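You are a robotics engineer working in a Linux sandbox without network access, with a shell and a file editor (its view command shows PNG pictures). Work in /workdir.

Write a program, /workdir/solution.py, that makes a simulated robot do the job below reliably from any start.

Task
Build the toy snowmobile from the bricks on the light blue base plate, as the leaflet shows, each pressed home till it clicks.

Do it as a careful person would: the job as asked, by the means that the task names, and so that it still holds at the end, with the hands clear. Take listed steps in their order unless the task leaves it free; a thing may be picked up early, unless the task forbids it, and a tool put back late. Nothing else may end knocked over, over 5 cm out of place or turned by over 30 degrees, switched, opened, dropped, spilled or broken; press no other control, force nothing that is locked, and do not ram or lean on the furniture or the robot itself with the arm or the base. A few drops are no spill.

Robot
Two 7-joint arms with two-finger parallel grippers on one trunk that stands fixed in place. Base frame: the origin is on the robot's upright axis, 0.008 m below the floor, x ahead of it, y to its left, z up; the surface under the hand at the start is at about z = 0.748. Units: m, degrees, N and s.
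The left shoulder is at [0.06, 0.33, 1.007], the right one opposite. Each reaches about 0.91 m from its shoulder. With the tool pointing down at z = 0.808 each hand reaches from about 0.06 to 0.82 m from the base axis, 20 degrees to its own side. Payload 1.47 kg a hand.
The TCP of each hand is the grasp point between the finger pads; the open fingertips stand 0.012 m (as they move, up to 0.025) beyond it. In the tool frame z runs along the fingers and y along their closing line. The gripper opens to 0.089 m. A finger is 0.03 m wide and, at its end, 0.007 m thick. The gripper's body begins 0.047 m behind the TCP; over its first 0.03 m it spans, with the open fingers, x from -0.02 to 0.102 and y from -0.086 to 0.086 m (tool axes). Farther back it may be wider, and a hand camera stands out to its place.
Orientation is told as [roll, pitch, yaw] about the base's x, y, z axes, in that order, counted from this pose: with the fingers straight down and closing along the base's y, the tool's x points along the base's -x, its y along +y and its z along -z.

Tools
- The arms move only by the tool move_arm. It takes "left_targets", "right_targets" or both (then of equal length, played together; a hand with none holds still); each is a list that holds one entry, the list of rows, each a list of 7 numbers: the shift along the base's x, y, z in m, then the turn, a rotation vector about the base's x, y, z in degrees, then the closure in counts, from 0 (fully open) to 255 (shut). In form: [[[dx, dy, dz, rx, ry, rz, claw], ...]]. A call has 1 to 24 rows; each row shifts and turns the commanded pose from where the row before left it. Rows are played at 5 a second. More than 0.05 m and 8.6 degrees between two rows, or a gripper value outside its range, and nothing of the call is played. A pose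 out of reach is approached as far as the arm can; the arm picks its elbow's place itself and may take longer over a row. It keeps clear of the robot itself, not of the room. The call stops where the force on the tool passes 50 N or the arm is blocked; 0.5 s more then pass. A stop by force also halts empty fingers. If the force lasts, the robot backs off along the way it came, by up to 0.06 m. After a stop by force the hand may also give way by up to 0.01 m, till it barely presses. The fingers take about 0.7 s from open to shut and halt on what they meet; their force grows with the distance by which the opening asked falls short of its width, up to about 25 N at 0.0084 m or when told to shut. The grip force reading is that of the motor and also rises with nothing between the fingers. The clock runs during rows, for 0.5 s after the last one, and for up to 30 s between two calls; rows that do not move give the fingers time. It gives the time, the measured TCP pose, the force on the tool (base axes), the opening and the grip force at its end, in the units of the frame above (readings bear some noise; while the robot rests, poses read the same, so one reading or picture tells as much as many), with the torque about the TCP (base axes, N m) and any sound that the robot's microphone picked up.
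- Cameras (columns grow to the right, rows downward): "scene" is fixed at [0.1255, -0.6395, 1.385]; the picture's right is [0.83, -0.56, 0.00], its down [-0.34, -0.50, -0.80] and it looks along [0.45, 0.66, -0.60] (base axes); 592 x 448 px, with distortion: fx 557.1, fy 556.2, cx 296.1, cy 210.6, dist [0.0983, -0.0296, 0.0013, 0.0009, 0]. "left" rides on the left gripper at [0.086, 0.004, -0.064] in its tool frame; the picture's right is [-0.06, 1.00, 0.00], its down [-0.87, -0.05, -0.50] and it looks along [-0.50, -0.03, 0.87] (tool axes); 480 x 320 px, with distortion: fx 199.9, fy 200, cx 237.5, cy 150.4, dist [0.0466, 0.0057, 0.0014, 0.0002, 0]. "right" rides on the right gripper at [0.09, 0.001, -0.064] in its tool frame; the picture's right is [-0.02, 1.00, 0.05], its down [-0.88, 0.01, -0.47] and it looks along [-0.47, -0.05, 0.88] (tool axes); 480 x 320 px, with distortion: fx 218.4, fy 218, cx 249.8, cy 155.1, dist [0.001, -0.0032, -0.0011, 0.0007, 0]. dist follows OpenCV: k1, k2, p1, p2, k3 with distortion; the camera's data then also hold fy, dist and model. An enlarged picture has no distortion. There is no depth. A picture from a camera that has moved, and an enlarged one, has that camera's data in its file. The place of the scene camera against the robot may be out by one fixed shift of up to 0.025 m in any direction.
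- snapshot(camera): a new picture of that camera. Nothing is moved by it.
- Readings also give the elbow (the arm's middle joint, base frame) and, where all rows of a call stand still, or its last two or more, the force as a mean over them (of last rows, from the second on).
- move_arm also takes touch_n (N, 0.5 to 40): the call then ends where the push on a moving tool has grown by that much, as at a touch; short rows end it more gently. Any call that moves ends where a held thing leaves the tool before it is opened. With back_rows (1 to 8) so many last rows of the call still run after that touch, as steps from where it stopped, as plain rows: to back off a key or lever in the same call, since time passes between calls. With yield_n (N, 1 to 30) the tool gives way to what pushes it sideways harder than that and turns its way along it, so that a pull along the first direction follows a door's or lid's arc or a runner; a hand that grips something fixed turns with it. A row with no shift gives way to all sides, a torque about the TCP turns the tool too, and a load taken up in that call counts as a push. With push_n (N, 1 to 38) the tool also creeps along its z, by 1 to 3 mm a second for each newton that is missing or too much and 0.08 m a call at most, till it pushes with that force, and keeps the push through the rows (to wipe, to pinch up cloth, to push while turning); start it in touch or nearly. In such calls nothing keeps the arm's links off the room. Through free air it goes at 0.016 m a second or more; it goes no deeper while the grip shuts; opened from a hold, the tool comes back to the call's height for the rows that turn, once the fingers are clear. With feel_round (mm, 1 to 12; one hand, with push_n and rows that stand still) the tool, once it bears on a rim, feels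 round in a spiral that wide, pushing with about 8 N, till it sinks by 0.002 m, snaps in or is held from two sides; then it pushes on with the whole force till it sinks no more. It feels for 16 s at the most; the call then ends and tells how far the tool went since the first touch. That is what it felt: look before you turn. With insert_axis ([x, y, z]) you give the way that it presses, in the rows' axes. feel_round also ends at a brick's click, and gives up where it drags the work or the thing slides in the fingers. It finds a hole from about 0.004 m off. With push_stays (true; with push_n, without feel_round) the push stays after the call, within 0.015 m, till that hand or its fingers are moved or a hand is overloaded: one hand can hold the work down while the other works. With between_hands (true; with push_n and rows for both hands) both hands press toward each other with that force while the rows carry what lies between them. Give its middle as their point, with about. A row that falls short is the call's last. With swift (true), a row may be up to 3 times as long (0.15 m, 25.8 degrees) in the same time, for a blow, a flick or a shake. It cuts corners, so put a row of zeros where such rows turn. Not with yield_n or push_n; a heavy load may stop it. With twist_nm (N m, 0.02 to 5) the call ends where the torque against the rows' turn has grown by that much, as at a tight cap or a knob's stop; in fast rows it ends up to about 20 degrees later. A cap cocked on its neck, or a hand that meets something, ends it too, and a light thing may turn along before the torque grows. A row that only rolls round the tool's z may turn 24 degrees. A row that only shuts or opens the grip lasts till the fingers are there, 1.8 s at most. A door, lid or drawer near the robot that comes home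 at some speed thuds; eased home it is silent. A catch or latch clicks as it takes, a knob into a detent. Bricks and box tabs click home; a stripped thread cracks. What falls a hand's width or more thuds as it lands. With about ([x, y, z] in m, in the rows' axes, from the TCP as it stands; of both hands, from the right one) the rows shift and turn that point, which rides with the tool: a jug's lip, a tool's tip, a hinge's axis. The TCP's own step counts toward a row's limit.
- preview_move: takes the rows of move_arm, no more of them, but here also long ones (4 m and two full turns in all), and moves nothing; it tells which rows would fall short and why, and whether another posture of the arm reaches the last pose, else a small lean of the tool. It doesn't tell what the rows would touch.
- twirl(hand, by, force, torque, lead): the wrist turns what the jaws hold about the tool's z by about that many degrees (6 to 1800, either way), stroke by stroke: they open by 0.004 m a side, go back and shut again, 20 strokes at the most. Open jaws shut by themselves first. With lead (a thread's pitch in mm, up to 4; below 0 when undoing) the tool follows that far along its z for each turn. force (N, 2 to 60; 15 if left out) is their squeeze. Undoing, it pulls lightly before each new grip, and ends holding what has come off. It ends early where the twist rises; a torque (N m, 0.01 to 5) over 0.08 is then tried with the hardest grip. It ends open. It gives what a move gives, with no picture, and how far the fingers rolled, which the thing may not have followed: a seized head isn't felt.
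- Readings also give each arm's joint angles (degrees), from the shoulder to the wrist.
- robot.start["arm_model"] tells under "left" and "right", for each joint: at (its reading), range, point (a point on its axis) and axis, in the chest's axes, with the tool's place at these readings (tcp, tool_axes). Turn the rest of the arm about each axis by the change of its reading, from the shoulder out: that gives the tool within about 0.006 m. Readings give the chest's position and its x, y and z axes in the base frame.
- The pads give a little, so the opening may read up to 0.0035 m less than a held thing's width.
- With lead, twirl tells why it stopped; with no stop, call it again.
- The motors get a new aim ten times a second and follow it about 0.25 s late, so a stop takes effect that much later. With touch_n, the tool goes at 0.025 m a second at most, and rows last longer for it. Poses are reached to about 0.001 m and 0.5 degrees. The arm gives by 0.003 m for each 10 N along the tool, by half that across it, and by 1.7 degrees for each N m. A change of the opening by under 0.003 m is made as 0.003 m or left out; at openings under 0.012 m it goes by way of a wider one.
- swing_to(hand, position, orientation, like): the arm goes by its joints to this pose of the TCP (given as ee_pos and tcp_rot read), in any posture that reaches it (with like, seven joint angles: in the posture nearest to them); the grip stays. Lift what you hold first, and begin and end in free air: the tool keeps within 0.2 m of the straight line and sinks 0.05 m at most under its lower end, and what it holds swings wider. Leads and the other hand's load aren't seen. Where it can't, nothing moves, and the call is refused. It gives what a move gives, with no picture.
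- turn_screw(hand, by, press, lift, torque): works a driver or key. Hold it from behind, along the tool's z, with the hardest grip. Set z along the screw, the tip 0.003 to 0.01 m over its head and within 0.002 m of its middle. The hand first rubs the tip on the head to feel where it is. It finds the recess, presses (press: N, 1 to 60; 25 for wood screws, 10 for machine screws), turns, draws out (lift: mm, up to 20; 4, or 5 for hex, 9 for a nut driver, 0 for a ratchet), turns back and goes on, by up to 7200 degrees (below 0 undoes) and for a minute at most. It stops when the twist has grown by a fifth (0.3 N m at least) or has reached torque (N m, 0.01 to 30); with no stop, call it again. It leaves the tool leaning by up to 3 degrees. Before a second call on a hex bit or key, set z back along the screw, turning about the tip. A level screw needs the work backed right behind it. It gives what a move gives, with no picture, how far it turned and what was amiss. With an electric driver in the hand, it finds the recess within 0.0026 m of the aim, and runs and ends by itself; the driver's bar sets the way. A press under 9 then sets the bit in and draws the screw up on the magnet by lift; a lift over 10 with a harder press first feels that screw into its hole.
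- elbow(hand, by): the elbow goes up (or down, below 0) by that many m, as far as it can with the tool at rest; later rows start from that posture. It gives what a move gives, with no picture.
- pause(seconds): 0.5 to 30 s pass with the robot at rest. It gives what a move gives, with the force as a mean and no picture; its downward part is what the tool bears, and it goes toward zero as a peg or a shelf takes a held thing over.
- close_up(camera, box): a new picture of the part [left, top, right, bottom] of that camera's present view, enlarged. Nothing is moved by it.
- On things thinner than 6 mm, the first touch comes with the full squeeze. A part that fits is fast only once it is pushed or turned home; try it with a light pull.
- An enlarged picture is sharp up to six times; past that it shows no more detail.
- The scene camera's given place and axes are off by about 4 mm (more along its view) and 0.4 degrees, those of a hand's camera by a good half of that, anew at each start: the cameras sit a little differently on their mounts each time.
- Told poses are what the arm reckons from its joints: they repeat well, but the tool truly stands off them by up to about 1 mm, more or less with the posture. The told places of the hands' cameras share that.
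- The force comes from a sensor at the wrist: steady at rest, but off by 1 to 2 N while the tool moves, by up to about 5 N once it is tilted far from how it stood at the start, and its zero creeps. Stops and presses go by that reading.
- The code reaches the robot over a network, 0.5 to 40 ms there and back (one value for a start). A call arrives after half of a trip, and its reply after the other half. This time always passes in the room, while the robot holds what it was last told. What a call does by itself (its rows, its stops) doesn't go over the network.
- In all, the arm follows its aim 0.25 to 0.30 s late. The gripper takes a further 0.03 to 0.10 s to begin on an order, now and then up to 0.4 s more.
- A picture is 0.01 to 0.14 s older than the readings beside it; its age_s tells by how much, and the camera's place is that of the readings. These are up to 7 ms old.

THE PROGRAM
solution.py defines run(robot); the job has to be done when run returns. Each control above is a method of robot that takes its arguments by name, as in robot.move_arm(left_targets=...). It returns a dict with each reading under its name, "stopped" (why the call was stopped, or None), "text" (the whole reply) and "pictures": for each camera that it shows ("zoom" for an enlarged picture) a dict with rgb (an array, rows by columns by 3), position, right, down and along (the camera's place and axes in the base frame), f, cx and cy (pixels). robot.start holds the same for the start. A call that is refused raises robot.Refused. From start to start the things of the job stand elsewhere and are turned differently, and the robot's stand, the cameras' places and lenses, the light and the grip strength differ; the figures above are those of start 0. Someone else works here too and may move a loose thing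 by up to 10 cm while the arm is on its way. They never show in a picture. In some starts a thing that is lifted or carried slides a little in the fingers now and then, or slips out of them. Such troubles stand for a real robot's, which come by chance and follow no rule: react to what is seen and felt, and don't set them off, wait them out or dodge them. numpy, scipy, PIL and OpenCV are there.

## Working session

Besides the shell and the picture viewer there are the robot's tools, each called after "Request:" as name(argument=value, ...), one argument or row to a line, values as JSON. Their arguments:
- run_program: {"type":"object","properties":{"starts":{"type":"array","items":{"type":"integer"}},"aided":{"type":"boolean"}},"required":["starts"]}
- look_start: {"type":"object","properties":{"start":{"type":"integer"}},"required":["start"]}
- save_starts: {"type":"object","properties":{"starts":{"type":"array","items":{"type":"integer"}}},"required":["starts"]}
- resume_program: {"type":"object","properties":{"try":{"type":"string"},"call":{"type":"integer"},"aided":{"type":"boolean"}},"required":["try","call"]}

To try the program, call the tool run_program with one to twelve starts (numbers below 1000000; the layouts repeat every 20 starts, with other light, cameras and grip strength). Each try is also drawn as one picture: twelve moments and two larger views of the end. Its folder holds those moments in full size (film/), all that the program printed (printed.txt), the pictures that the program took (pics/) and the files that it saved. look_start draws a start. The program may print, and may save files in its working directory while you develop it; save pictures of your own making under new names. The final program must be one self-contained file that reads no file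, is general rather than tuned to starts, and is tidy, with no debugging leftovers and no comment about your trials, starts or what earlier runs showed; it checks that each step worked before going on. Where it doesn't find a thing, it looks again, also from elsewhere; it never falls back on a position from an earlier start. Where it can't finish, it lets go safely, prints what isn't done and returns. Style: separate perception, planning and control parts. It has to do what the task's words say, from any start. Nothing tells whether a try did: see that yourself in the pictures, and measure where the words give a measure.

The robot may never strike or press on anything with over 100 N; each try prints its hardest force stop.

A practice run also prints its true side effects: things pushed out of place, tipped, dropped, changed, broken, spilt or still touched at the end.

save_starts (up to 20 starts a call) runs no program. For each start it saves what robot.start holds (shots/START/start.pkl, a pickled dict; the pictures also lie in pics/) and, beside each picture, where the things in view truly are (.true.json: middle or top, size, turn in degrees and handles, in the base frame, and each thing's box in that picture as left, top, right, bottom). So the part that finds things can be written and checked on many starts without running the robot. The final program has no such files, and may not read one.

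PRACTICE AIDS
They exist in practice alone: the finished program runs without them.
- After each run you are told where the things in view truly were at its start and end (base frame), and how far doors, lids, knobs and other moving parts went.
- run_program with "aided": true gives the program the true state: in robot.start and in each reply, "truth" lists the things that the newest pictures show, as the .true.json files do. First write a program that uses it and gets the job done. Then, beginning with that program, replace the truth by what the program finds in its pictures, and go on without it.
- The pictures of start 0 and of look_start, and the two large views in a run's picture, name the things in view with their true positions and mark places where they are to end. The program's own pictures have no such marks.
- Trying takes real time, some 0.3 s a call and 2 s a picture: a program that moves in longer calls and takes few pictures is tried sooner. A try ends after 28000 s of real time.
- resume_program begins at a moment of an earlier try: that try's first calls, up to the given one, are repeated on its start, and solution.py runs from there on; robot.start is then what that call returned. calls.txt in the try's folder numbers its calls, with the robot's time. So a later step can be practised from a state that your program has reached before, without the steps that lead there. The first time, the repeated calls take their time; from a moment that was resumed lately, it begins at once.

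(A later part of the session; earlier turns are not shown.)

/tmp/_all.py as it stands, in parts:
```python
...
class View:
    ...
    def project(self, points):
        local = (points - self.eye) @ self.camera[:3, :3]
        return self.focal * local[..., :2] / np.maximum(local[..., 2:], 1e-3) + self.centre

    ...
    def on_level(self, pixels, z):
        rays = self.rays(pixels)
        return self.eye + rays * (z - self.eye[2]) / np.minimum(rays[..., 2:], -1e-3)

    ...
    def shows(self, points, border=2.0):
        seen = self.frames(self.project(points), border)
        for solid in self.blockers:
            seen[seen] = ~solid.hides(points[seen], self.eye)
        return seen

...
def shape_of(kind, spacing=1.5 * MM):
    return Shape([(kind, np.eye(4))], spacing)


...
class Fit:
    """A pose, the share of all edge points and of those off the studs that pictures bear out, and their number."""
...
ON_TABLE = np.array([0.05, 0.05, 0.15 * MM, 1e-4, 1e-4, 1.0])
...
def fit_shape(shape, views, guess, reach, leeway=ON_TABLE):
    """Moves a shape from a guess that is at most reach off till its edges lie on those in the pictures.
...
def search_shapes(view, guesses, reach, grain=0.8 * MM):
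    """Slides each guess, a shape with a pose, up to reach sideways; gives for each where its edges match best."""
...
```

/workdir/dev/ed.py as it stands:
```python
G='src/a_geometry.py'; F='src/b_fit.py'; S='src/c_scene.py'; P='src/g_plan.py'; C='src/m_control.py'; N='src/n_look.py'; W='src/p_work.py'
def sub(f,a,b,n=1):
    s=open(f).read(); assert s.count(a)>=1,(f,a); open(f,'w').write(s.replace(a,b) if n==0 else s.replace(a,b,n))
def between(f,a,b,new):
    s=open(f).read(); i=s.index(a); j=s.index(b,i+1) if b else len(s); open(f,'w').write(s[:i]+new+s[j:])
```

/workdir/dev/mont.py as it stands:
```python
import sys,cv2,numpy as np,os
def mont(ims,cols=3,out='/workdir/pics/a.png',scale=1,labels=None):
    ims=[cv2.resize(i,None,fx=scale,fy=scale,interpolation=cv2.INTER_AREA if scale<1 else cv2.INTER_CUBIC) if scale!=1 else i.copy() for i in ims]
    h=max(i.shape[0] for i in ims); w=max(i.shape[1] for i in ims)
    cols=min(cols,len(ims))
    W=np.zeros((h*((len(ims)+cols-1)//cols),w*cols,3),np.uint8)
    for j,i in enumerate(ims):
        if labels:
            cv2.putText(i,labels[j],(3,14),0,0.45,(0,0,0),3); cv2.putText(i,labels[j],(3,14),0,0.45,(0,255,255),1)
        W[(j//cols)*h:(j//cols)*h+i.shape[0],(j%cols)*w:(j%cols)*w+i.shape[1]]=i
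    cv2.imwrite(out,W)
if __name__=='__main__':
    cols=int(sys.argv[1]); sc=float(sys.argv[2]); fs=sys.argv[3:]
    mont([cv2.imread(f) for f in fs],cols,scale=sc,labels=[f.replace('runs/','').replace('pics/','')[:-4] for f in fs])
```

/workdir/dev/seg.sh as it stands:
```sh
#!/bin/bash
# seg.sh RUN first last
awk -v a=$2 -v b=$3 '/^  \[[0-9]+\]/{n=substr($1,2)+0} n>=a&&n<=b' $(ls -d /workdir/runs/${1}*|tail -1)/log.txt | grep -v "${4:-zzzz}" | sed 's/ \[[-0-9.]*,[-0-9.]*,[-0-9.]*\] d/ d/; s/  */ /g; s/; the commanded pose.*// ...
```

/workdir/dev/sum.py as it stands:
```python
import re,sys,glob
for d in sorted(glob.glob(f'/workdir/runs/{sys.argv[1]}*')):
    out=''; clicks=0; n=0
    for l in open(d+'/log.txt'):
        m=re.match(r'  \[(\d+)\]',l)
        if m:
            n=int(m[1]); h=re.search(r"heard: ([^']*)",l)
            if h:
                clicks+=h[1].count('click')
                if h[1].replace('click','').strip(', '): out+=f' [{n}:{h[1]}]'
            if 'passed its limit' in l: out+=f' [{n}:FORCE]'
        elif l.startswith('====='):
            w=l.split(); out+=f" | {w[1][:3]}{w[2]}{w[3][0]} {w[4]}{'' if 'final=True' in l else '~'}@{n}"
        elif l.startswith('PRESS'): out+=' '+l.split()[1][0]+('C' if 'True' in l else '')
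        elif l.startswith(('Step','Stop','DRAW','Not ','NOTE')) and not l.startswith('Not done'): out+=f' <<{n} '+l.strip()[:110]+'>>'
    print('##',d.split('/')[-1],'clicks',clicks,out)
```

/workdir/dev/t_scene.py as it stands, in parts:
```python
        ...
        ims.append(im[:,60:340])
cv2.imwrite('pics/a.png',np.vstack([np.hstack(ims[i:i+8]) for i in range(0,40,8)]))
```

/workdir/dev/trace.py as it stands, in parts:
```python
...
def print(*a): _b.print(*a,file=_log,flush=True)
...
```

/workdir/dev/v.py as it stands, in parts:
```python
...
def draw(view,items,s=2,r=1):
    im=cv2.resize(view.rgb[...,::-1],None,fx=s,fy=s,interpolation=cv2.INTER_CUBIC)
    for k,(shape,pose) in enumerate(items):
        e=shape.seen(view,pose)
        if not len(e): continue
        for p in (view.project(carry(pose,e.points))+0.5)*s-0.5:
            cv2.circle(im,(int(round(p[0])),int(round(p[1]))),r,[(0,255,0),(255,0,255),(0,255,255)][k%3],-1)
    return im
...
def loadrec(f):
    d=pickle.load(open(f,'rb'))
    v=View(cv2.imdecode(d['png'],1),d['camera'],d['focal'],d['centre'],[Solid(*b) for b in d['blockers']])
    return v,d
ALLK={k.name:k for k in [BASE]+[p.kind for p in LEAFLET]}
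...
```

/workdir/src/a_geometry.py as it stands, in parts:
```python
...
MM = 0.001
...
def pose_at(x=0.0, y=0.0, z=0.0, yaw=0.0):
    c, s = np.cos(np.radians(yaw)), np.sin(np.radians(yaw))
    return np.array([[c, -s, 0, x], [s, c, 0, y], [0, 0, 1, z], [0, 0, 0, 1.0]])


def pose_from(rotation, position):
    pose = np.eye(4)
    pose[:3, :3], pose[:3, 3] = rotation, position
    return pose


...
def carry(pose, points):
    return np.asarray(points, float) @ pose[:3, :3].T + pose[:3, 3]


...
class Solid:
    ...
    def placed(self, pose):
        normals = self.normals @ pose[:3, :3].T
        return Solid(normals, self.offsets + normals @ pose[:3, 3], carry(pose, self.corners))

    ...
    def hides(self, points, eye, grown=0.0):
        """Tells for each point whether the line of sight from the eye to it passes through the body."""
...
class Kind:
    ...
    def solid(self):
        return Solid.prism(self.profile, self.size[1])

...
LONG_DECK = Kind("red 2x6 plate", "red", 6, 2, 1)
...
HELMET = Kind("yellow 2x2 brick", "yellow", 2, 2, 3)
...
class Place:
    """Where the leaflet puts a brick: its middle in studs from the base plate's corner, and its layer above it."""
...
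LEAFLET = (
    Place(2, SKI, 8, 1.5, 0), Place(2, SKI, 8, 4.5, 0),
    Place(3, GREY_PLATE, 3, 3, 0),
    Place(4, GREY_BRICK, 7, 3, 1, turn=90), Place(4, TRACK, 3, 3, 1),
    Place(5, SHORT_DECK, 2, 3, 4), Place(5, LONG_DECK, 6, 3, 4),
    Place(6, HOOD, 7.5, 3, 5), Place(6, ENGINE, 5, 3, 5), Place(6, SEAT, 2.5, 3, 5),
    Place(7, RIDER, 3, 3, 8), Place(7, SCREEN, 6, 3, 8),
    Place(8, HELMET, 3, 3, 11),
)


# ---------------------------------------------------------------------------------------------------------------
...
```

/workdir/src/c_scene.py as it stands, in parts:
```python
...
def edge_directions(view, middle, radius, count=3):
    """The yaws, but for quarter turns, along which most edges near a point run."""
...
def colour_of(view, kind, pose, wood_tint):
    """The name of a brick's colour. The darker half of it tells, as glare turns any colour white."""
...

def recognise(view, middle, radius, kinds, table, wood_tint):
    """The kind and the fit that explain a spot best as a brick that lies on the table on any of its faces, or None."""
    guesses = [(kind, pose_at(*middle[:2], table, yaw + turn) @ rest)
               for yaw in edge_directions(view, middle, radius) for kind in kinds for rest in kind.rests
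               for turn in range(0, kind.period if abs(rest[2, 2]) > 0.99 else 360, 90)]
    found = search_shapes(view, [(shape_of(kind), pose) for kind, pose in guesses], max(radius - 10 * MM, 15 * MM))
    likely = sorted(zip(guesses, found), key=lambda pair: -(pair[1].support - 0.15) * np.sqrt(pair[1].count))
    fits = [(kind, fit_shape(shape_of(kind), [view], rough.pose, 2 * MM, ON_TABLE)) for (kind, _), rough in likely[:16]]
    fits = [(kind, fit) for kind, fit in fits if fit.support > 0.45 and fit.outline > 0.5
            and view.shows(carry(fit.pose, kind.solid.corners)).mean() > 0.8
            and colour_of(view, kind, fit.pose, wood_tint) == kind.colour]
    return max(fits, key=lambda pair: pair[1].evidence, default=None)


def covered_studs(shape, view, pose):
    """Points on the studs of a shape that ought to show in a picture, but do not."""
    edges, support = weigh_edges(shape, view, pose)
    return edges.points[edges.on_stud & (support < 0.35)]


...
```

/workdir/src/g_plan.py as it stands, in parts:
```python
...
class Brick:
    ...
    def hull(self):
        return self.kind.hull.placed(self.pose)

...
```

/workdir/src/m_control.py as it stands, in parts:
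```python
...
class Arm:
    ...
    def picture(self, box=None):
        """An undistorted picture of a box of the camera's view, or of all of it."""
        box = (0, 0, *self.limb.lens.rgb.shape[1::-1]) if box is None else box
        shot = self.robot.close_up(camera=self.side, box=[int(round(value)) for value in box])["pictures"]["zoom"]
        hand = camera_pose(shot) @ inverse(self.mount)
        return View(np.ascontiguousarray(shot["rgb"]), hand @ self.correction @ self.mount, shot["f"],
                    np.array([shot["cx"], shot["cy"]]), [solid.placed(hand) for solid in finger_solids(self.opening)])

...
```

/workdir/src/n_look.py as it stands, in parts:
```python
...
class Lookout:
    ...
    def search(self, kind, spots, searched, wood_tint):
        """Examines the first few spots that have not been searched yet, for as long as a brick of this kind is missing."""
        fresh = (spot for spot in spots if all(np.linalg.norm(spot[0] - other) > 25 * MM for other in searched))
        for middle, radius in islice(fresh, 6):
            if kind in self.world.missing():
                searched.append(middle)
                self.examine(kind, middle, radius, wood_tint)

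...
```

Request:
run_program(
  starts=[24,27],
)

```text
start 24: the program ran to its end; ended at 688 s after 485 calls; force stops 1, the hardest at 50 N; side effects: none; picture: runs/026_start24/film.png
truly, at the start (base frame, m): light blue base plate middle [0.633, 0.037, 0.745], turned -72.0 degrees; black one-by-four building plate middle [0.643, 0.386, 0.745], turned -99.0 degrees; black one-by-four building plate middle [0.476, 0.28, 0.745], turned -98.0 degrees; grey two-by-four building plate middle [0.423, 0.346, 0.745], turned 110.0 degrees; black two-by-four brick middle [0.737, 0.277, 0.752], turned -44.0 degrees; grey two-by-four brick middle [0.703, -0.272, 0.752], turned -86.0 degrees; red two-by-six building plate middle [0.463, -0.037, 0.745], turned 115.0 degrees; red two-by-two building plate middle [0.553, -0.22, 0.745], turned 48.0 degrees; black two-by-three brick middle [0.657, 0.211, 0.752], turned 17.0 degrees; red two-by-two brick middle [0.778, 0.076, 0.752], turned 120.0 degrees; red two-by-three sloped brick middle [0.569, 0.232, 0.752], turned -174.0 degrees; white two-by-two sloped brick middle [0.644, 0.271, 0.752], turned 78.0 degrees; green two-by-two brick middle [0.421, 0.169, 0.752], turned 102.0 degrees; yellow two-by-two brick middle [0.448, -0.198, 0.752], turned -76.0 degrees
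truly, at the end (base frame, m): light blue base plate middle [0.631, 0.037, 0.745], turned -70.0 degrees; black one-by-four building plate middle [0.67, 0.0, 0.752], turned -70.0 degrees; black one-by-four building plate middle [0.625, -0.016, 0.752], turned -70.0 degrees; grey two-by-four building plate middle [0.62, 0.067, 0.752], turned 110.0 degrees; black two-by-four brick middle [0.62, 0.067, 0.765], turned -70.0 degrees; grey two-by-four brick middle [0.642, 0.007, 0.765], turned 20.0 degrees; red two-by-six building plate middle [0.637, 0.022, 0.777], turned 110.0 degrees; red two-by-two building plate middle [0.615, 0.082, 0.777], turned 110.0 degrees; black two-by-three brick middle [0.618, 0.075, 0.79], turned -70.0 degrees; red two-by-two brick middle [0.631, 0.037, 0.79], turned 110.0 degrees; red two-by-three sloped brick middle [0.645, 0.0, 0.79], turned -70.0 degrees; white two-by-two sloped brick middle [0.637, 0.022, 0.81], turned -70.0 degrees; green two-by-two brick middle [0.62, 0.067, 0.809], turned 110.0 degrees; yellow two-by-two brick middle [0.62, 0.067, 0.829], turned -70.0 degrees; white peg tub middle [0.526, -0.487, 0.759], turned -71.0 degrees

start 27: the program ran to its end; ended at 3111 s after 1594 calls; force stops 0; side effects: none; picture: runs/026_start27/film.png
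truly, at the start (base frame, m): light blue base plate middle [0.691, -0.023, 0.738], turned -86.0 degrees; black one-by-four building plate middle [0.685, 0.267, 0.738], turned -120.0 degrees; black one-by-four building plate middle [0.619, -0.079, 0.738], turned 84.0 degrees; grey two-by-four building plate middle [0.63, 0.252, 0.738], turned 78.0 degrees; black two-by-four brick middle [0.508, -0.024, 0.745], turned 57.0 degrees; grey two-by-four brick middle [0.745, 0.126, 0.745], turned 92.0 degrees; red two-by-six building plate middle [0.542, 0.21, 0.738], turned -82.0 degrees; red two-by-two building plate middle [0.656, -0.197, 0.738], turned 107.0 degrees; black two-by-three brick middle [0.486, 0.185, 0.745], turned -68.0 degrees; red two-by-two brick middle [0.595, 0.006, 0.745], turned 130.0 degrees; red two-by-three sloped brick middle [0.59, 0.111, 0.745], turned -145.0 degrees; white two-by-two sloped brick middle [0.607, -0.307, 0.745], turned 89.0 degrees; green two-by-two brick middle [0.72, 0.2, 0.745], turned 81.0 degrees; yellow two-by-two brick middle [0.686, -0.331, 0.745], turned -82.0 degrees
truly, at the end (base frame, m): light blue base plate middle [0.726, 0.021, 0.771], turned -179.0 degrees; black one-by-four building plate middle [0.774, 0.046, 0.764], turned -179.0 degrees; black one-by-four building plate middle [0.774, -0.002, 0.764], turned 1.0 degrees; grey two-by-four building plate middle [0.694, 0.021, 0.764], turned 1.0 degrees; black two-by-four brick middle [0.694, 0.021, 0.751], turned 1.0 degrees; grey two-by-four brick middle [0.758, 0.022, 0.752], turned 91.0 degrees; red two-by-six building plate middle [0.71, 0.021, 0.738], turned -179.0 degrees; red two-by-two building plate middle [0.656, -0.197, 0.738], turned 107.0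 degrees; black two-by-three brick middle [0.491, 0.198, 0.745], turned -4.0 degrees; red two-by-two brick middle [0.507, 0.027, 0.745], turned 41.0 degrees; red two-by-three sloped brick middle [0.632, 0.086, 0.745], turned -107.0 degrees; white two-by-two sloped brick middle [0.607, -0.307, 0.745], turned 89.0 degrees; green two-by-two brick middle [0.72, 0.2, 0.745], turned 81.0 degrees; yellow two-by-two brick middle [0.686, -0.331, 0.745], turned -82.0 degrees; white peg tub middle [0.533, -0.56, 0.751], turned -125.0 degrees
solution.py:570: RuntimeWarning: Mean of empty slice.
  return Fit(pose, support.mean(), support[~on_stud].sum() / max((~on_stud).sum(), 1), len(support))
  ret = ret.dtype.type(ret / rcount)
```

```bash
cd /workdir && python3 dev/sum.py 026 | cut -c1-5000
```

```text
## 026_start24 clicks 13  <<4 NOTE swing l [-58. -11.  58.]>> <<23 NOTE swing l [ 70. -14. -62.]>> <<45 NOTE swing r [ 110.   18. -112.]>> | bla1x4p L@72 g tC | bla1x4p L@121 g tC | gre2x4p L@153 g [189:FORCE] tC | gre2x4b R@192 gC | bla2x4b L@218 <<221 NOTE swing r [-34.  -7.  36.]>> gC | red2x2p R@247 gC | red2x6p R@272 g tC | red2x3s L@313 gC | red2x2b L~@348 <<348 NOTE tilt 0>0 lean 22>22 w32>> <<351 NOTE swing l [ 72. -15. -64.]>> | red2x2b L@363 gC | bla2x3b L@385 gC | gre2x2b L@410 <<413 NOTE swing l [-40.  -8.  42.]>> gC | whi2x2s L@432 gC | yel2x2b R@456 gC
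## 026_start27 clicks 6  <<13 NOTE swing l [ 44.  -8. -38.]>> <<25 NOTE swing l [ 65. -12. -58.]>> <<42 NOTE swing r [ 111.   17. -113.]>> | red2x2b L~@63 <<63 NOTE tilt 0>0 lean 0>0 w32>> | bla1x4p R~@83 <<83 NOTE tilt 0>0 lean 0>0 w16>> <<96 DRAW light blue base plate R [-9.  5.] tilt 0>> <<97 NOTE swing r [-35.  -8.  37.]>> <<117 NOTE swing l [ 71. -14. -62.]>> | bla1x4p L@139 g tC | bla1x4p R@174 g tC | gre2x4p L~@215 <<215 NOTE tilt 0>0 lean 0>0 w32>> | gre2x4p R@230 g tC | gre2x4b L@269 <<273 NOTE swing l [ 59. -10. -52.]>> gC | bla2x4b R@293 gC | red2x2p R@319 g g t tC | red2x6p L@405 <<408 NOTE swing r [-57. -11.  57.]>> <<414 Step 5: the red 2x6 plate is not where it was.>> <<442 NOTE swing l [ 41.  -7. -36.]>> <<448 NOTE ex#115 None 88s>> <<450 NOTE swing l [ 50.  -8. -44.]>> <<457 NOTE ex#118 None 89s>> <<465 NOTE swing r [ 68. -13. -60.]>> <<467 NOTE ex#121 h32 tilt0 s0.92 94s>> | red2x6p R@467 <<496 Step 5: the base plate is not where it was.>> <<497 NOTE swing r [-36.  -8.  39.]>> <<521 NOTE swing l [115. -82. -61.]>> <<535 NOTE ex#151 h32 tilt0 s0.87 103s>> | red2x6p R@535 <<537 NOTE swing r [ 47.  -8. -41.]>> <<564 Step 5: the base plate is not where it was.>> <<598 NOTE swing r [-25.  -7.  28.]>> <<605 NOTE ex#184 None 98s>> <<607 NOTE swing r [ 57.  -9. -51.]>> <<614 NOTE ex#187 h33 tilt0 s0.71 89s>> | red2x6p L@614 <<616 NOTE swing l [ 50.  -8. -43.]>> <<642 Step 5: the base plate is not where it was.>> <<661 NOTE swing r [ 98. -48. -73.]>> <<686 NOTE ex#223 None 94s>> <<693 NOTE ex#226 None 98s>> <<700 NOTE ex#229 h32 tilt0 s0.88 73s>> | red2x6p R@700 <<728 Step 5: the base plate is not where it was.>> <<800 NOTE swing r [-14.  -6.  17.]>> <<804 NOTE ex#288 None 89s>> <<811 NOTE ex#291 None 104s>> <<816 NOTE swing r [-19.  -6.  22.]>> <<820 NOTE ex#294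 None 90s>> <<827 NOTE ex#297 None 106s>> <<834 NOTE ex#300 None 32s>> <<839 NOTE swing l [-23.  -7.  26.]>> <<843 NOTE ex#303 None 31s>> <<843 Step 5: no red 2x6 plate can be seen and taken.>> <<864 NOTE swing r [116. -84. -60.]>> <<885 NOTE ex#329 None 98s>> <<892 NOTE ex#332 None 107s>> <<899 NOTE ex#335 None 65s>> <<906 NOTE swing l [ 58.  -9. -52.]>> <<908 NOTE ex#338 None 60s>> <<914 NOTE swing r [102. -56. -72.]>> <<918 NOTE ex#341 None 31s>> <<925 NOTE ex#344 None 32s>> <<951 NOTE swing l [ 99. -49. -73.]>> <<974 NOTE ex#373 None 88s>> <<981 NOTE ex#376 None 87s>> <<984 NOTE swing r [ 49.  -8. -42.]>> <<991 NOTE ex#379 None 100s>> <<999 NOTE ex#382 None 31s>> <<1007 NOTE ex#385 None 37s>> <<1014 NOTE ex#388 None 35s>> <<1014 Step 5: no red 2x6 plate can be seen and taken.>> <<1024 NOTE swing l [ 43.  -7. -37.]>> <<1050 NOTE swing l [ 41.  -7. -35.]>> <<1057 NOTE swing r [ 66. -12. -58.]>> <<1059 NOTE ex#413 h32 tilt0 s0.74 94s>> | red2x6p L@1059 [1080:pop,pop] <<1085 Step 5: the base plate is not where it was.>> <<1110 NOTE swing r [102. -56. -71.]>> <<1122 NOTE ex#442 h40 tilt178 s0.47 100s>> | red2x6p R~@1122 <<1122 NOTE tilt 178>69 lean 60>50 w32>> <<1137 NOTE swing r [-90.  32. 106.]>> <<1154 NOTE swing l [104. -60. -70.]>> <<1200 Step 5: the base plate is not to be seen.>> <<1268 Step 5: the base plate is not to be seen.>> <<1331 Step 5: the base plate is not to be seen.>> <<1392 Step 5: the base plate is not to be seen.>> <<1458 Step 5: the base plate is not to be seen.>> <<1524 Step 5: the base plate is not to be seen.>> <<1587 Step 5: the base plate is not to be seen.>> <<1587 Stopping: the red 2x6 plate could not be put on.>>
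```

View /workdir/runs/026_start27/film.png

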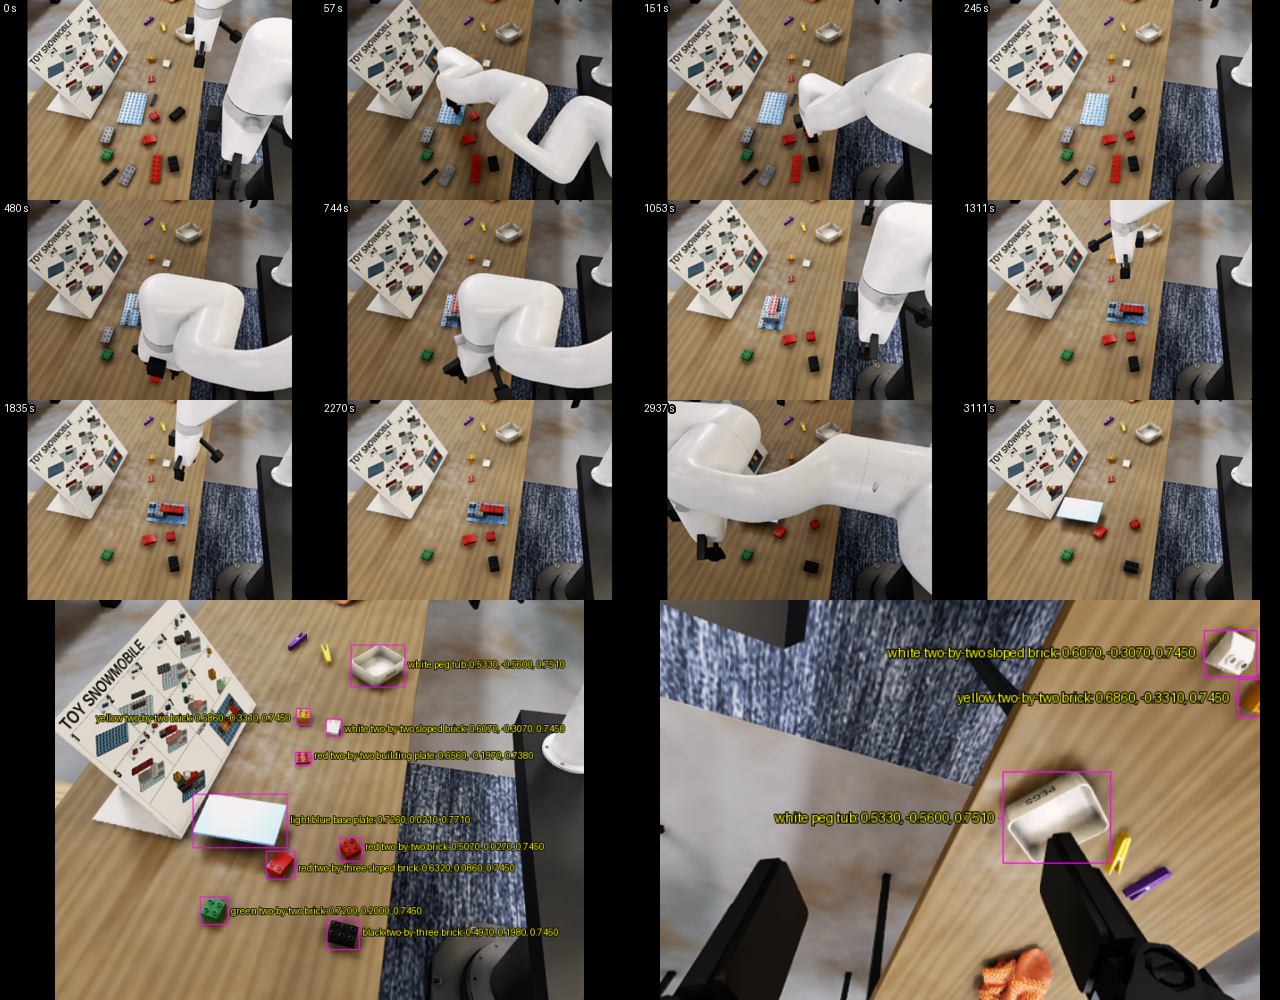

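```bash
cd /workdir && grep -n "rec#\|missing\|=====" runs/026_start27/log.txt | head -50 | cut -c1-220
```

```text
83:rec#17 [508. 192.] 64 ('red 2x2 plate', '[546.39 178.2  733.1 ] [0.   0.   8.18] s0.86 o0.80 n220') 2.0s
84:rec#18 [505. -30.] 50 ('black 2x4 brick', '[507.61 -24.24 733.09] [-0.    0.   56.49] s0.72 o0.84 n414') 1.3s
85:rec#19 [589. 110.] 42 ('red 2x3 slope', '[590.66 110.89 733.09] [  -0.     -0.   -144.95] s0.76 o0.77 n242') 1.3s
86:rec#20 [ 688. -328.] 36 ('yellow 2x2 brick', '[ 686.04 -331.27  733.09] [-0.   -0.    7.92] s0.88 o0.87 n252') 1.1s
87:rec#21 [592.  -0.] 38 ('red 2x2 brick', '[594.93   6.04 733.09] [ 0.   -0.   39.74] s0.81 o0.84 n218') 0.9s
88:rec#22 [ 605. -309.] 33 ('white 2x2 slope', '[ 606.97 -307.26  733.1 ] [-0.   -0.   88.41] s0.71 o0.73 n218') 0.8s
89:rec#23 [ 653. -198.] 25 None 0.6s
90:rec#24 [617. -82.] 34 ('black 1x4 plate', '[619.35 -79.09 733.1 ] [ 0.  -0.  84.3] s0.75 o0.86 n253') 0.7s
91:rec#25 [ 525. -481.] 29 None 0.6s
95:rec#27 [736. 158.] 80 ('grey 2x4 brick', '[744.39 124.54 733.09] [-0.    0.   91.24] s0.83 o0.72 n398') 1.1s
96:rec#28 [485. 192.] 40 ('black 2x3 brick', '[485.9  184.99 733.08] [ -0.     0.   111.66] s0.83 o0.87 n342') 0.5s
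97:rec#29 [717. 197.] 37 ('green 2x2 brick', '[720.28 198.06 733.1 ] [-0.   0.  80.3] s0.92 o0.91 n216') 0.3s
98:rec#30 [628. 250.] 37 ('grey 2x4 plate', '[630.72 251.49 733.1 ] [ 0.   -0.   77.74] s0.83 o0.75 n380') 0.3s
99:rec#31 [533. 231.] 33 ('red 2x6 plate', '[542.07 209.44 733.11] [-0.    0.   97.83] s0.91 o0.88 n530') 0.3s
100:rec#32 [678. 266.] 35 ('black 1x4 plate', '[685.43 265.73 733.1 ] [-0.   -0.   60.04] s0.83 o0.92 n252') 0.2s
101:missing [] clutter [[653.0, -198.0, 50.0], [525.0, -481.0, 57.0], [650.0, -194.0, 52.0]]
103:===== red 2x2 brick L final=False cost 0.0 hold [  0.     0.   -27.99] [ 0. -0.  0.] from [594.93   6.04 733.09] [ 0.   -0.   39.74] to [520.   80.  733.1] [ 0. -0. 30.] T104
118:===== black 1x4 plate R final=False cost 0.0 hold [  0.     0.   -26.58] [ 0. -0.  0.] from [619.35 -79.09 733.1 ] [ 0.  -0.  84.3] to [ 540.  -140.   733.1] [ 0. -0. 90.] T124
208:===== black 1x4 plate L final=True cost 0.0 hold [ -0.     0.   -26.58] [  0.  -0. 180.] from [685.43 265.73 733.1 ] [-0.   -0.   60.04] to [700.28  31.49 739.36] [-0.01  0.05 96.46] T215
255:===== black 1x4 plate R final=True cost 0.0 hold [  0.     0.   -26.58] [  0.   0. 180.] from [ 540.  -140.   733.1] [ 0.  0. 90.] to [650.39  26.82 739.61] [-0.02  0.03 96.65] T263
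306:===== grey 2x4 plate L final=False cost 0.0 hold [  0.     0.   -26.19] [ 0. -0.  0.] from [630.72 251.49 733.1 ] [ 0.   -0.   77.74] to [ 560. -100.  733.] [ 0.    0.   47.74] T314
322:===== grey 2x4 plate R final=True cost 0.0 hold [  0.     0.   -26.19] [0. 0. 0.] from [ 560. -100.  733.] [ 0.    0.   47.74] to [684.19 -50.17 739.59] [-0.    0.09 96.37] T332
373:===== grey 2x4 brick L final=True cost 0.0 hold [  0.     0.   -27.99] [  0.   0. 180.] from [744.39 124.54 733.09] [-0.    0.   91.24] to [674.73  15.98 745.52] [-0.    0.01  6.78] T384
405:===== black 2x4 brick R final=True cost 0.0 hold [ -0.     0.   -27.99] [0. 0. 0.] from [507.61 -24.24 733.09] [-0.    0.   56.49] to [682.35 -45.93 745.94] [-0.03 -0.01 96.55] T420
438:===== red 2x2 plate R final=True cost 0.0 hold [ -0.     0.   -26.19] [ 0.  0. 90.] from [546.39 178.2  733.1 ] [0.   0.   8.18] to [683.73 -61.76 764.82] [0.03 0.   6.87] T458
542:===== red 2x6 plate L final=True cost 0.0 hold [ -0.     0.   -26.19] [0. 0. 0.] from [542.07 209.44 733.11] [-0.    0.   97.83] to [673.22   4.3  764.82] [-0.01  0.06 97.39] T569
555:rec#98 [591. 113.] 36 ('red 2x3 slope', '[590.25 109.7  732.98] [  -0.     -0.   -144.81] s0.78 o0.78 n251') 0.8s
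556:rec#99 [482. 191.] 38 ('black 2x3 brick', '[484.6  184.87 732.98] [ -0.     0.   109.75] s0.83 o0.87 n342') 0.6s
557:rec#100 [717. 199.] 36 ('green 2x2 brick', '[719.99 198.03 733.  ] [-0.    0.   80.35] s0.92 o0.90 n216') 0.5s
558:rec#101 [516.  84.] 34 ('red 2x2 brick', '[518.3   78.31 732.99] [-0.    0.   30.51] s0.81 o0.84 n260') 0.4s
562:rec#103 [ 686. -326.] 36 ('yellow 2x2 brick', '[ 685.6  -331.03  732.99] [-0.    0.    7.92] s0.87 o0.85 n253') 0.4s
563:rec#104 [ 604. -308.] 33 ('white 2x2 slope', '[ 606.65 -307.02  733.  ] [-0.   -0.   88.41] s0.71 o0.71 n218') 0.4s
564:rec#105 [ 652. -198.] 25 None 0.2s
565:rec#106 [ 530. -483.] 35 None 0.2s
569:rec#108 [ 653. -197.] 24 None 0.2s
570:rec#109 [814. -14.] 34 None 0.2s
574:rec#111 [ 742. -196.] 39 None 0.2s
575:rec#112 [ 654. -191.] 24 None 0.2s
576:rec#113 [ 664. -141.] 20 None 0.2s
577:rec#114 [ 730. -137.] 19 None 0.2s
603:missing [] clutter [[651.0, -194.0, 52.0], [652.0, -198.0, 50.0], [530.0, -483.0, 69.0], [653.0, -197.0, 47.0], [814.0, -14.0, 68.0], [742.0, -196.0, 79.0], [654.0, -191.0, 48.0], [664.0, -141.0, 40.0], [730.0, -137.
605:===== red 2x6 plate R final=True cost 0.0 hold [ -0.02   0.   -26.01] [0.   0.22 0.  ] from [677.41 -27.74 765.4 ] [  0.39   0.22 -82.63] to [673.11   4.69 764.72] [ -0.02  -0.05 -82.81] T941
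644:rec#133 [478. 179.] 39 None 0.9s
645:rec#134 [588. 112.] 42 ('red 2x3 slope', '[590.96 110.58 732.98] [  -0.     -0.   -144.99] s0.76 o0.77 n242') 0.9s
646:rec#135 [ 685. -329.] 36 ('yellow 2x2 brick', '[ 685.91 -331.46  732.99] [-0.   -0.    7.85] s0.87 o0.85 n253') 0.7s
647:rec#136 [506.  85.] 36 ('red 2x2 brick', '[514.3   82.89 732.99] [ 0.   -0.   20.85] s0.82 o0.80 n255') 0.6s
648:rec#137 [ 606. -307.] 32 ('white 2x2 slope', '[ 606.79 -307.26  732.99] [-0.   -0.   88.32] s0.69 o0.70 n218') 0.5s
649:rec#138 [ 653. -198.] 26 None 0.3s
650:rec#139 [ 532. -482.] 35 None 0.4s
655:rec#141 [484. 193.] 39 ('black 2x3 brick', '[484.81 184.44 732.98] [ -0.     0.   109.73] s0.82 o0.86 n342') 0.4s
```

```bash
cd /workdir && cat dev/v.py dev/t_rec.py; dev/seg.sh 026_start24 170 192
```

```text
import glob,json,os,sys,time
sys.path.insert(0,'/workdir/dev')
from mont import mont
_src=''.join(open(f).read() for f in sorted(glob.glob('/workdir/src/[a-y]_*.py')))
for a,b in json.loads(os.environ.get('SUB','[]')):
    assert a in _src,a
    _src=_src.replace(a,b)
open('/tmp/_all.py','w').write(_src)
exec(compile(_src,'/tmp/_all.py','exec'))
def load(f):
    c=json.load(open(f[:-4]+'.json')); rgb=cv2.imread(f)[...,::-1].copy()
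    R=np.c_[c['right'],c['down'],c['along']]; u,_,vt=np.linalg.svd(R)
    if 'dist' in c:
        K=np.array([[c['f'],0,c['cx']],[0,c['fy'],c['cy']],[0,0,1]]); K2=K.copy(); K2[1,1]=c['f']
        rgb=cv2.undistort(rgb,K,np.array(c['dist']),None,K2)
    return View(rgb,pose_from(u@vt,c['position']),c['f'],np.array([c['cx'],c['cy']]))
def draw(view,items,s=2,r=1):
    im=cv2.resize(view.rgb[...,::-1],None,fx=s,fy=s,interpolation=cv2.INTER_CUBIC)
    for k,(shape,pose) in enumerate(items):
        e=shape.seen(view,pose)
        if not len(e): continue
        for p in (view.project(carry(pose,e.points))+0.5)*s-0.5:
            cv2.circle(im,(int(round(p[0])),int(round(p[1]))),r,[(0,255,0),(255,0,255),(0,255,255)][k%3],-1)
    return im
def fmt(p):
    return f"{np.round(p[:3,3]*1000,2)} {np.round(Rotation.from_matrix(p[:3,:3]).as_euler('xyz',degrees=True),2)}"
np.set_printoptions(suppress=True,linewidth=200,precision=4)
import pickle
def loadrec(f):
    d=pickle.load(open(f,'rb'))
    v=View(cv2.imdecode(d['png'],1),d['camera'],d['focal'],d['centre'],[Solid(*b) for b in d['blockers']])
    return v,d
ALLK={k.name:k for k in [BASE]+[p.kind for p in LEAFLET]}
def loadloc(run,n):
    v,d=loadrec(glob.glob(f'/workdir/runs/{run}*/loc{n:03d}.pkl')[0]); return v,d,Shape([(ALLK[a],b) for a,b in d['parts']],1.5*MM if d['parts'][0][0]==BASE.name else MM)
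exec(open('dev/v.py').read())
import re
for run in sys.argv[1:]:
  for d_ in sorted(glob.glob(f'runs/{run}*')):
    same=0
    for l in open(d_+'/log.txt'):
        m=re.match(r'rec#(\d+) ',l)
        if not m: continue
        v,d=loadrec(f'{d_}/rec{int(m[1]):03d}.pkl')
        r=recognise(v,d['middle'],d['radius'],[ALLK[k] for k in d['kinds']],np.ravel(d['levels'])[0],d['wood'])
        old=re.search(r"\('([^']*)', '\[([^\]]*)\] \[([^\]]*)\] (.*)'\)",l)
        if (old is None)==(r is None) and (r is None or (old[1]==r[0].name and np.linalg.norm(np.array(old[2].split(),float)-r[1].pose[:3,3]*1000)<1 and tilt_of(r[1].pose)<5)): same+=1; continue
        print(d_[5:],m[1],old and (old[1],old[4]),'->',r and f'{r[0].name} {np.round(r[1].pose[:3,3]*1000)} tilt {tilt_of(r[1].pose):.0f} s{r[1].support:.2f} o{r[1].outline:.2f} n{r[1].count}')
    print(d_,'same',same)
 [170] l [623.4 65.9 776.4] d[-0.2 -0.3 0. ] F[-0.1,-0.1,0.1] w31.6 {'touch_n': 2} STOP 
 [171] l [623.2 66.1 777. ] d[-0.4 -0.1 -0.9] F[-0.3,-0.1,-0.8] w31.6 
 [172] l [623.2 66. 779.2] d[-0.3 -0.3 -0.1] F[-0.4,0.2,-0.8] w31.6 
 [173] l [623.6 66.1 776.2] d[ 0.1 -0.2 0. ] F[0.0,0.1,0.0] w31.6 {'touch_n': 2} STOP 
 off [-0.29 -0.45 3.34] [-0.03 -0. 0.1 ] None
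 [174] l [623.2 66.2 775.9] d[ 2.9 -1.4 8.4] F[-0.7,0.1,10.1] w31.6 
 [175] l [623.1 66.1 775.7] d[ 4.8 -2.4 13.5] F[-0.5,0.7,17.2] w31.6 
 [176] l [623.3 66. 775.6] d[ 6.7 -3.3 17.8] F[-1.2,1.4,22.5] w31.6 
 [177] l [623.3 66. 775.6] d[ 8. -3.9 21.3] F[-0.1,0.4,25.6] w31.6 
 [178] l [623.3 66. 775.6] d[ 9.3 -4.5 24.8] F[-0.2,0.9,29.4] w31.6 
 [179] l [623. 66.1 775.6] d[-0.3 0.1 0. ] F[-0.3,0.5,0.5] w31.6 
PRESS grip False
 [180] l [622.9 66.1 775.5] d[-0.4 0.1 -0.1] F[-0.2,0.3,-0.2] w40.0 
 [181] l [623. 66.1 810.6] d[-0.3 0.1 0. ] F[-0.4,0.3,-0.2] w40.0 
loc#54 3 [634.5 36.03 740.25] [ 0.01 0. -69.62] s0.84 o0.82 n1391 0.1s
 plate [634.5 36.03 740.25] [ 0.03 0.01 -69.62] s0.85 o0.82 n1391 moved 0.5
loc#55 1 [623.22 66.17 749.33] [ 0.14 -0.03 -69.62] s0.81 o0.78 n542 0.1s
 off [-0.19 -0.07 2.68] [ 0.12 -0.03 0.01]
 [184] l [622.9 66.1 810.5] d[-0.4 0.1 -0.1] F[-0.3,0.2,-0.2] w0.0 
 [185] l [623.5 66. 788.4] d[ 0.2 -0. -0.2] F[-0.4,0.1,-0.1] w0.0 
 [186] l [623.4 65.9 784.2] d[ 0.1 -0.1 0. ] F[-0.1,0.0,0.1] w0.0 {'touch_n': 2.5} STOP 
 [187] l [623.3 65.7 784.1] d[ 3.8 -2. 10.4] F[-0.3,0.1,12.5] w0.0 
 [188] l [623.4 65.8 784. ] d[ 6.5 -3.1 17.3] F[-0.4,0.9,20.7] w0.0 
 [189] l [622.5 65.9 781.6] d[0. 0. 0.] F[-0.4,0.0,0.7] w0.0 STOP ['heard: click','stopped in row 3 (left hand): the force on the tool passed its limit at 50 N (the readi
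 [190] l [623.4 65.6 781.4] d[ 0.9 -0.3 -0.2] F[-0.2,0.3,0.2] w0.0 
PRESS top True
 [191] l [623.3 65.5 801.1] d[ 0.8 -0.4 -0.5] F[-0.3,0.3,-0.1] w0.0 
 [192] l [623.3 65.5 801. ] d[ 0.8 -0.4 -0.6] F[-0.3,0.3,-0.2] w49.9 
loc#56 3 [634.05 35.7 740.14] [ 0.01 0.01 -69.65] s0.85 o0.83 n1347 0.1s
 plate [634.05 35.7 740.14] [ 0.03 0.01 -69.65] s0.85 o0.83 n1347 moved 0.6
loc#57 1 [622.78 65.73 746.7 ] [ -0.01 0.07 -69.6 ] s0.81 o0.77 n542 0.1s
 off [-0.08 -0.13 0.15] [-0.03 0.05 0.04]
state 194
===== grey 2x4 brick R final=True cost 0.0 hold [ -0. 0. -27.99] [0. 0. 0.] from [ 704.4 -270.38 740.21] [-0. 0. 94.] to [645.18 5.69 752.93] [ -0.01 0.03 -159.65] T256
```

```bash
cd /workdir && grep "\[189\]" runs/026_start24/log.txt | cut -c100-600; cat > /tmp/a.py <<'E'
exec(open('dev/v.py').read())
v,d=loadrec('runs/026_start27/rec017.pkl')
r=recognise(v,d['middle'],d['radius'],[ALLK[k] for k in d['kinds']],d['levels'],d['wood'])
p=pose_at(.54207,.20944,.73311,97.83)
f=fit_shape(shape_of(LONG_DECK),[v],p,2*MM); print(f.support,f.outline,f.count,v.shows(carry(p,LONG_DECK.solid.corners)),colour_of(v,LONG_DECK,p,d['wood']))
print(edge_directions(v,d['middle'],d['radius']))
cv2.imwrite('pics/a.png',draw(v,[(shape_of(r[0]),r[1].pose)],1.5))
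E
python3 /tmp/a.py
```

```text
k','stopped in row 3 (left hand): the force on the tool passed its limit at 50 N (the readings are from after the stop); the commanded pose is now the measured one']
0.9181501186923018 0.8826198950540608 430 [ True False False  True  True False False  True] red
[np.int64(8), np.int64(21), np.int64(2)]
```

View /workdir/pics/a.png

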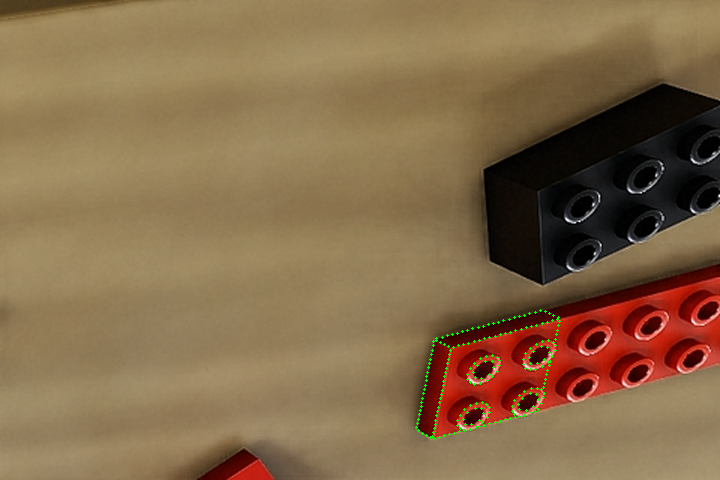

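```bash
cd /workdir && cat > /tmp/e.py <<'E'
exec(open('dev/ed.py').read())
between(S,'def recognise(','def covered_studs','''def match_kinds(view, kinds, middle, radius, reach, table):
    """Fits, each with its kind, of bricks that lie on the table on any of their faces within reach of a spot's middle."""
    guesses = [(kind, pose_at(*middle[:2], table, yaw + turn) @ rest)
               for yaw in edge_directions(view, middle, radius) for kind in kinds for rest in kind.rests
               for turn in range(0, kind.period if abs(rest[2, 2]) > 0.99 else 360, 90)]
    found = search_shapes(view, [(shape_of(kind), pose) for kind, pose in guesses], reach) if guesses else []
    likely = sorted(zip(guesses, found), key=lambda pair: -(pair[1].support - 0.15) * np.sqrt(pair[1].count))
    fits = [(kind, fit_shape(shape_of(kind), [view], rough.pose, 2 * MM, ON_TABLE)) for (kind, _), rough in likely[:16]]
    return [(kind, fit) for kind, fit in fits if fit.support > 0.45 and fit.outline > 0.5]


def lead_of(view, kind, fit):
    """By how much the fit of a brick on the table beats all other kinds of its colour in the same part of the picture."""
    middle, table = carry(fit.pose, kind.middle), carry(fit.pose, kind.hull.corners)[:, 2].min()
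    behind = view.on_level(view.project(middle[None]), table)
    others = [other for other in KINDS if other.colour == kind.colour and other != kind]
    return fit.evidence - max((rival.evidence for other, rival in match_kinds(view, others, middle, 20 * MM, 40 * MM, table)
                               if other.hull.placed(rival.pose).hides(behind, view.eye)[0]), default=0)


def recognise(view, middle, radius, kinds, table, wood_tint):
    """The kind and the fit that explain a spot best as a brick that lies on the table and wholly shows, or None."""
    fits = [(kind, fit) for kind, fit in match_kinds(view, kinds, middle, radius, max(radius - 10 * MM, 15 * MM), table)
            if view.shows(carry(fit.pose, kind.solid.corners)).mean() > 0.8
            and colour_of(view, kind, fit.pose, wood_tint) == kind.colour]
    best = max(fits, key=lambda pair: pair[1].evidence, default=None)
    return best if best and lead_of(view, *best) > 0 else None


''')
sub(G,'''    Place(8, HELMET, 3, 3, 11),
)
''','''    Place(8, HELMET, 3, 3, 11),
)
KINDS = tuple(dict.fromkeys(place.kind for place in LEAFLET))
''')
sub(F,'''        return Fit(pose, support.mean(), support[~on_stud].sum() / max((~on_stud).sum(), 1), len(support))''',
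'''        return Fit(pose, *(part.sum() / max(len(part), 1) for part in (support, support[~on_stud])), len(support))''')
E
python3 /tmp/e.py; cat > /tmp/a.py <<'E'
exec(open('dev/v.py').read())
import re
res=[]
for d_ in sorted(glob.glob('runs/02[016]_*')):
    out=[]
    for l in open(d_+'/log.txt'):
        m=re.match(r'rec#(\d+) ',l)
        old=re.search(r"\('([^']*)', '\[([^\]]*)\] \[([^\]]*)\] (.*)'\)",l)
        if not m or not old or int(m[1])>120: continue
        v,d=loadrec(f'{d_}/rec{int(m[1]):03d}.pkl'); k=ALLK[old[1]]
        p=pose_from(Rotation.from_euler('xyz',np.array(old[3].split(),float),degrees=True).as_matrix(),np.array(old[2].split(),float)/1000)
        f=fit_shape(shape_of(k),[v],p,MM); t=time.time(); out.append((round(lead_of(v,k,f)),int(m[1]),k.name))
    print(d_[5:],sorted(out)[:4],round(time.time()-t,2))
E
python3 /tmp/a.py
```

```text
020_start20 [(31, 20, 'black 2x3 brick'), (51, 16, 'black 2x4 brick'), (85, 26, 'red 2x3 slope'), (93, 22, 'red 2x2 plate')] 0.42
020_start26 [(45, 16, 'black 2x3 brick'), (51, 17, 'red 2x3 slope'), (54, 20, 'black 2x4 brick'), (57, 24, 'red 2x2 brick')] 0.0
021_start21 [(42, 19, 'black 2x3 brick'), (52, 17, 'black 2x4 brick'), (54, 27, 'red 2x2 brick'), (59, 26, 'red 2x3 slope')] 0.0
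021_start22 [(41, 29, 'black 2x4 brick'), (43, 81, 'black 2x3 brick'), (46, 24, 'black 2x3 brick'), (61, 30, 'red 2x3 slope')] 0.29
021_start23 [(39, 28, 'red 2x2 brick'), (41, 48, 'red 2x2 brick'), (42, 75, 'red 2x2 brick'), (50, 87, 'black 2x3 brick')] 0.39
021_start24 [(46, 76, 'black 2x4 brick'), (47, 41, 'black 2x4 brick'), (47, 57, 'black 2x3 brick'), (48, 40, 'black 2x3 brick')] 0.42
021_start25 [(25, 91, 'black 1x4 plate'), (27, 19, 'red 2x3 slope'), (27, 26, 'black 1x4 plate'), (28, 43, 'green 2x2 brick')] 0.4
021_start27 [] 0.4
021_start28 [(45, 48, 'red 2x3 slope'), (46, 43, 'black 2x4 brick'), (46, 64, 'red 2x3 slope'), (47, 16, 'black 2x4 brick')] 0.0
021_start29 [(50, 16, 'black 2x4 brick'), (52, 23, 'black 2x3 brick'), (62, 17, 'red 2x3 slope'), (63, 19, 'red 2x2 brick')] 0.42
026_start24 [(38, 26, 'red 2x3 slope'), (46, 25, 'black 2x4 brick'), (47, 24, 'black 2x3 brick'), (66, 36, 'red 2x2 brick')] 0.43
026_start27 [(-133, 17, 'red 2x2 plate'), (27, 21, 'red 2x2 brick'), (35, 18, 'black 2x4 brick'), (54, 99, 'black 2x3 brick')] 0.0
```

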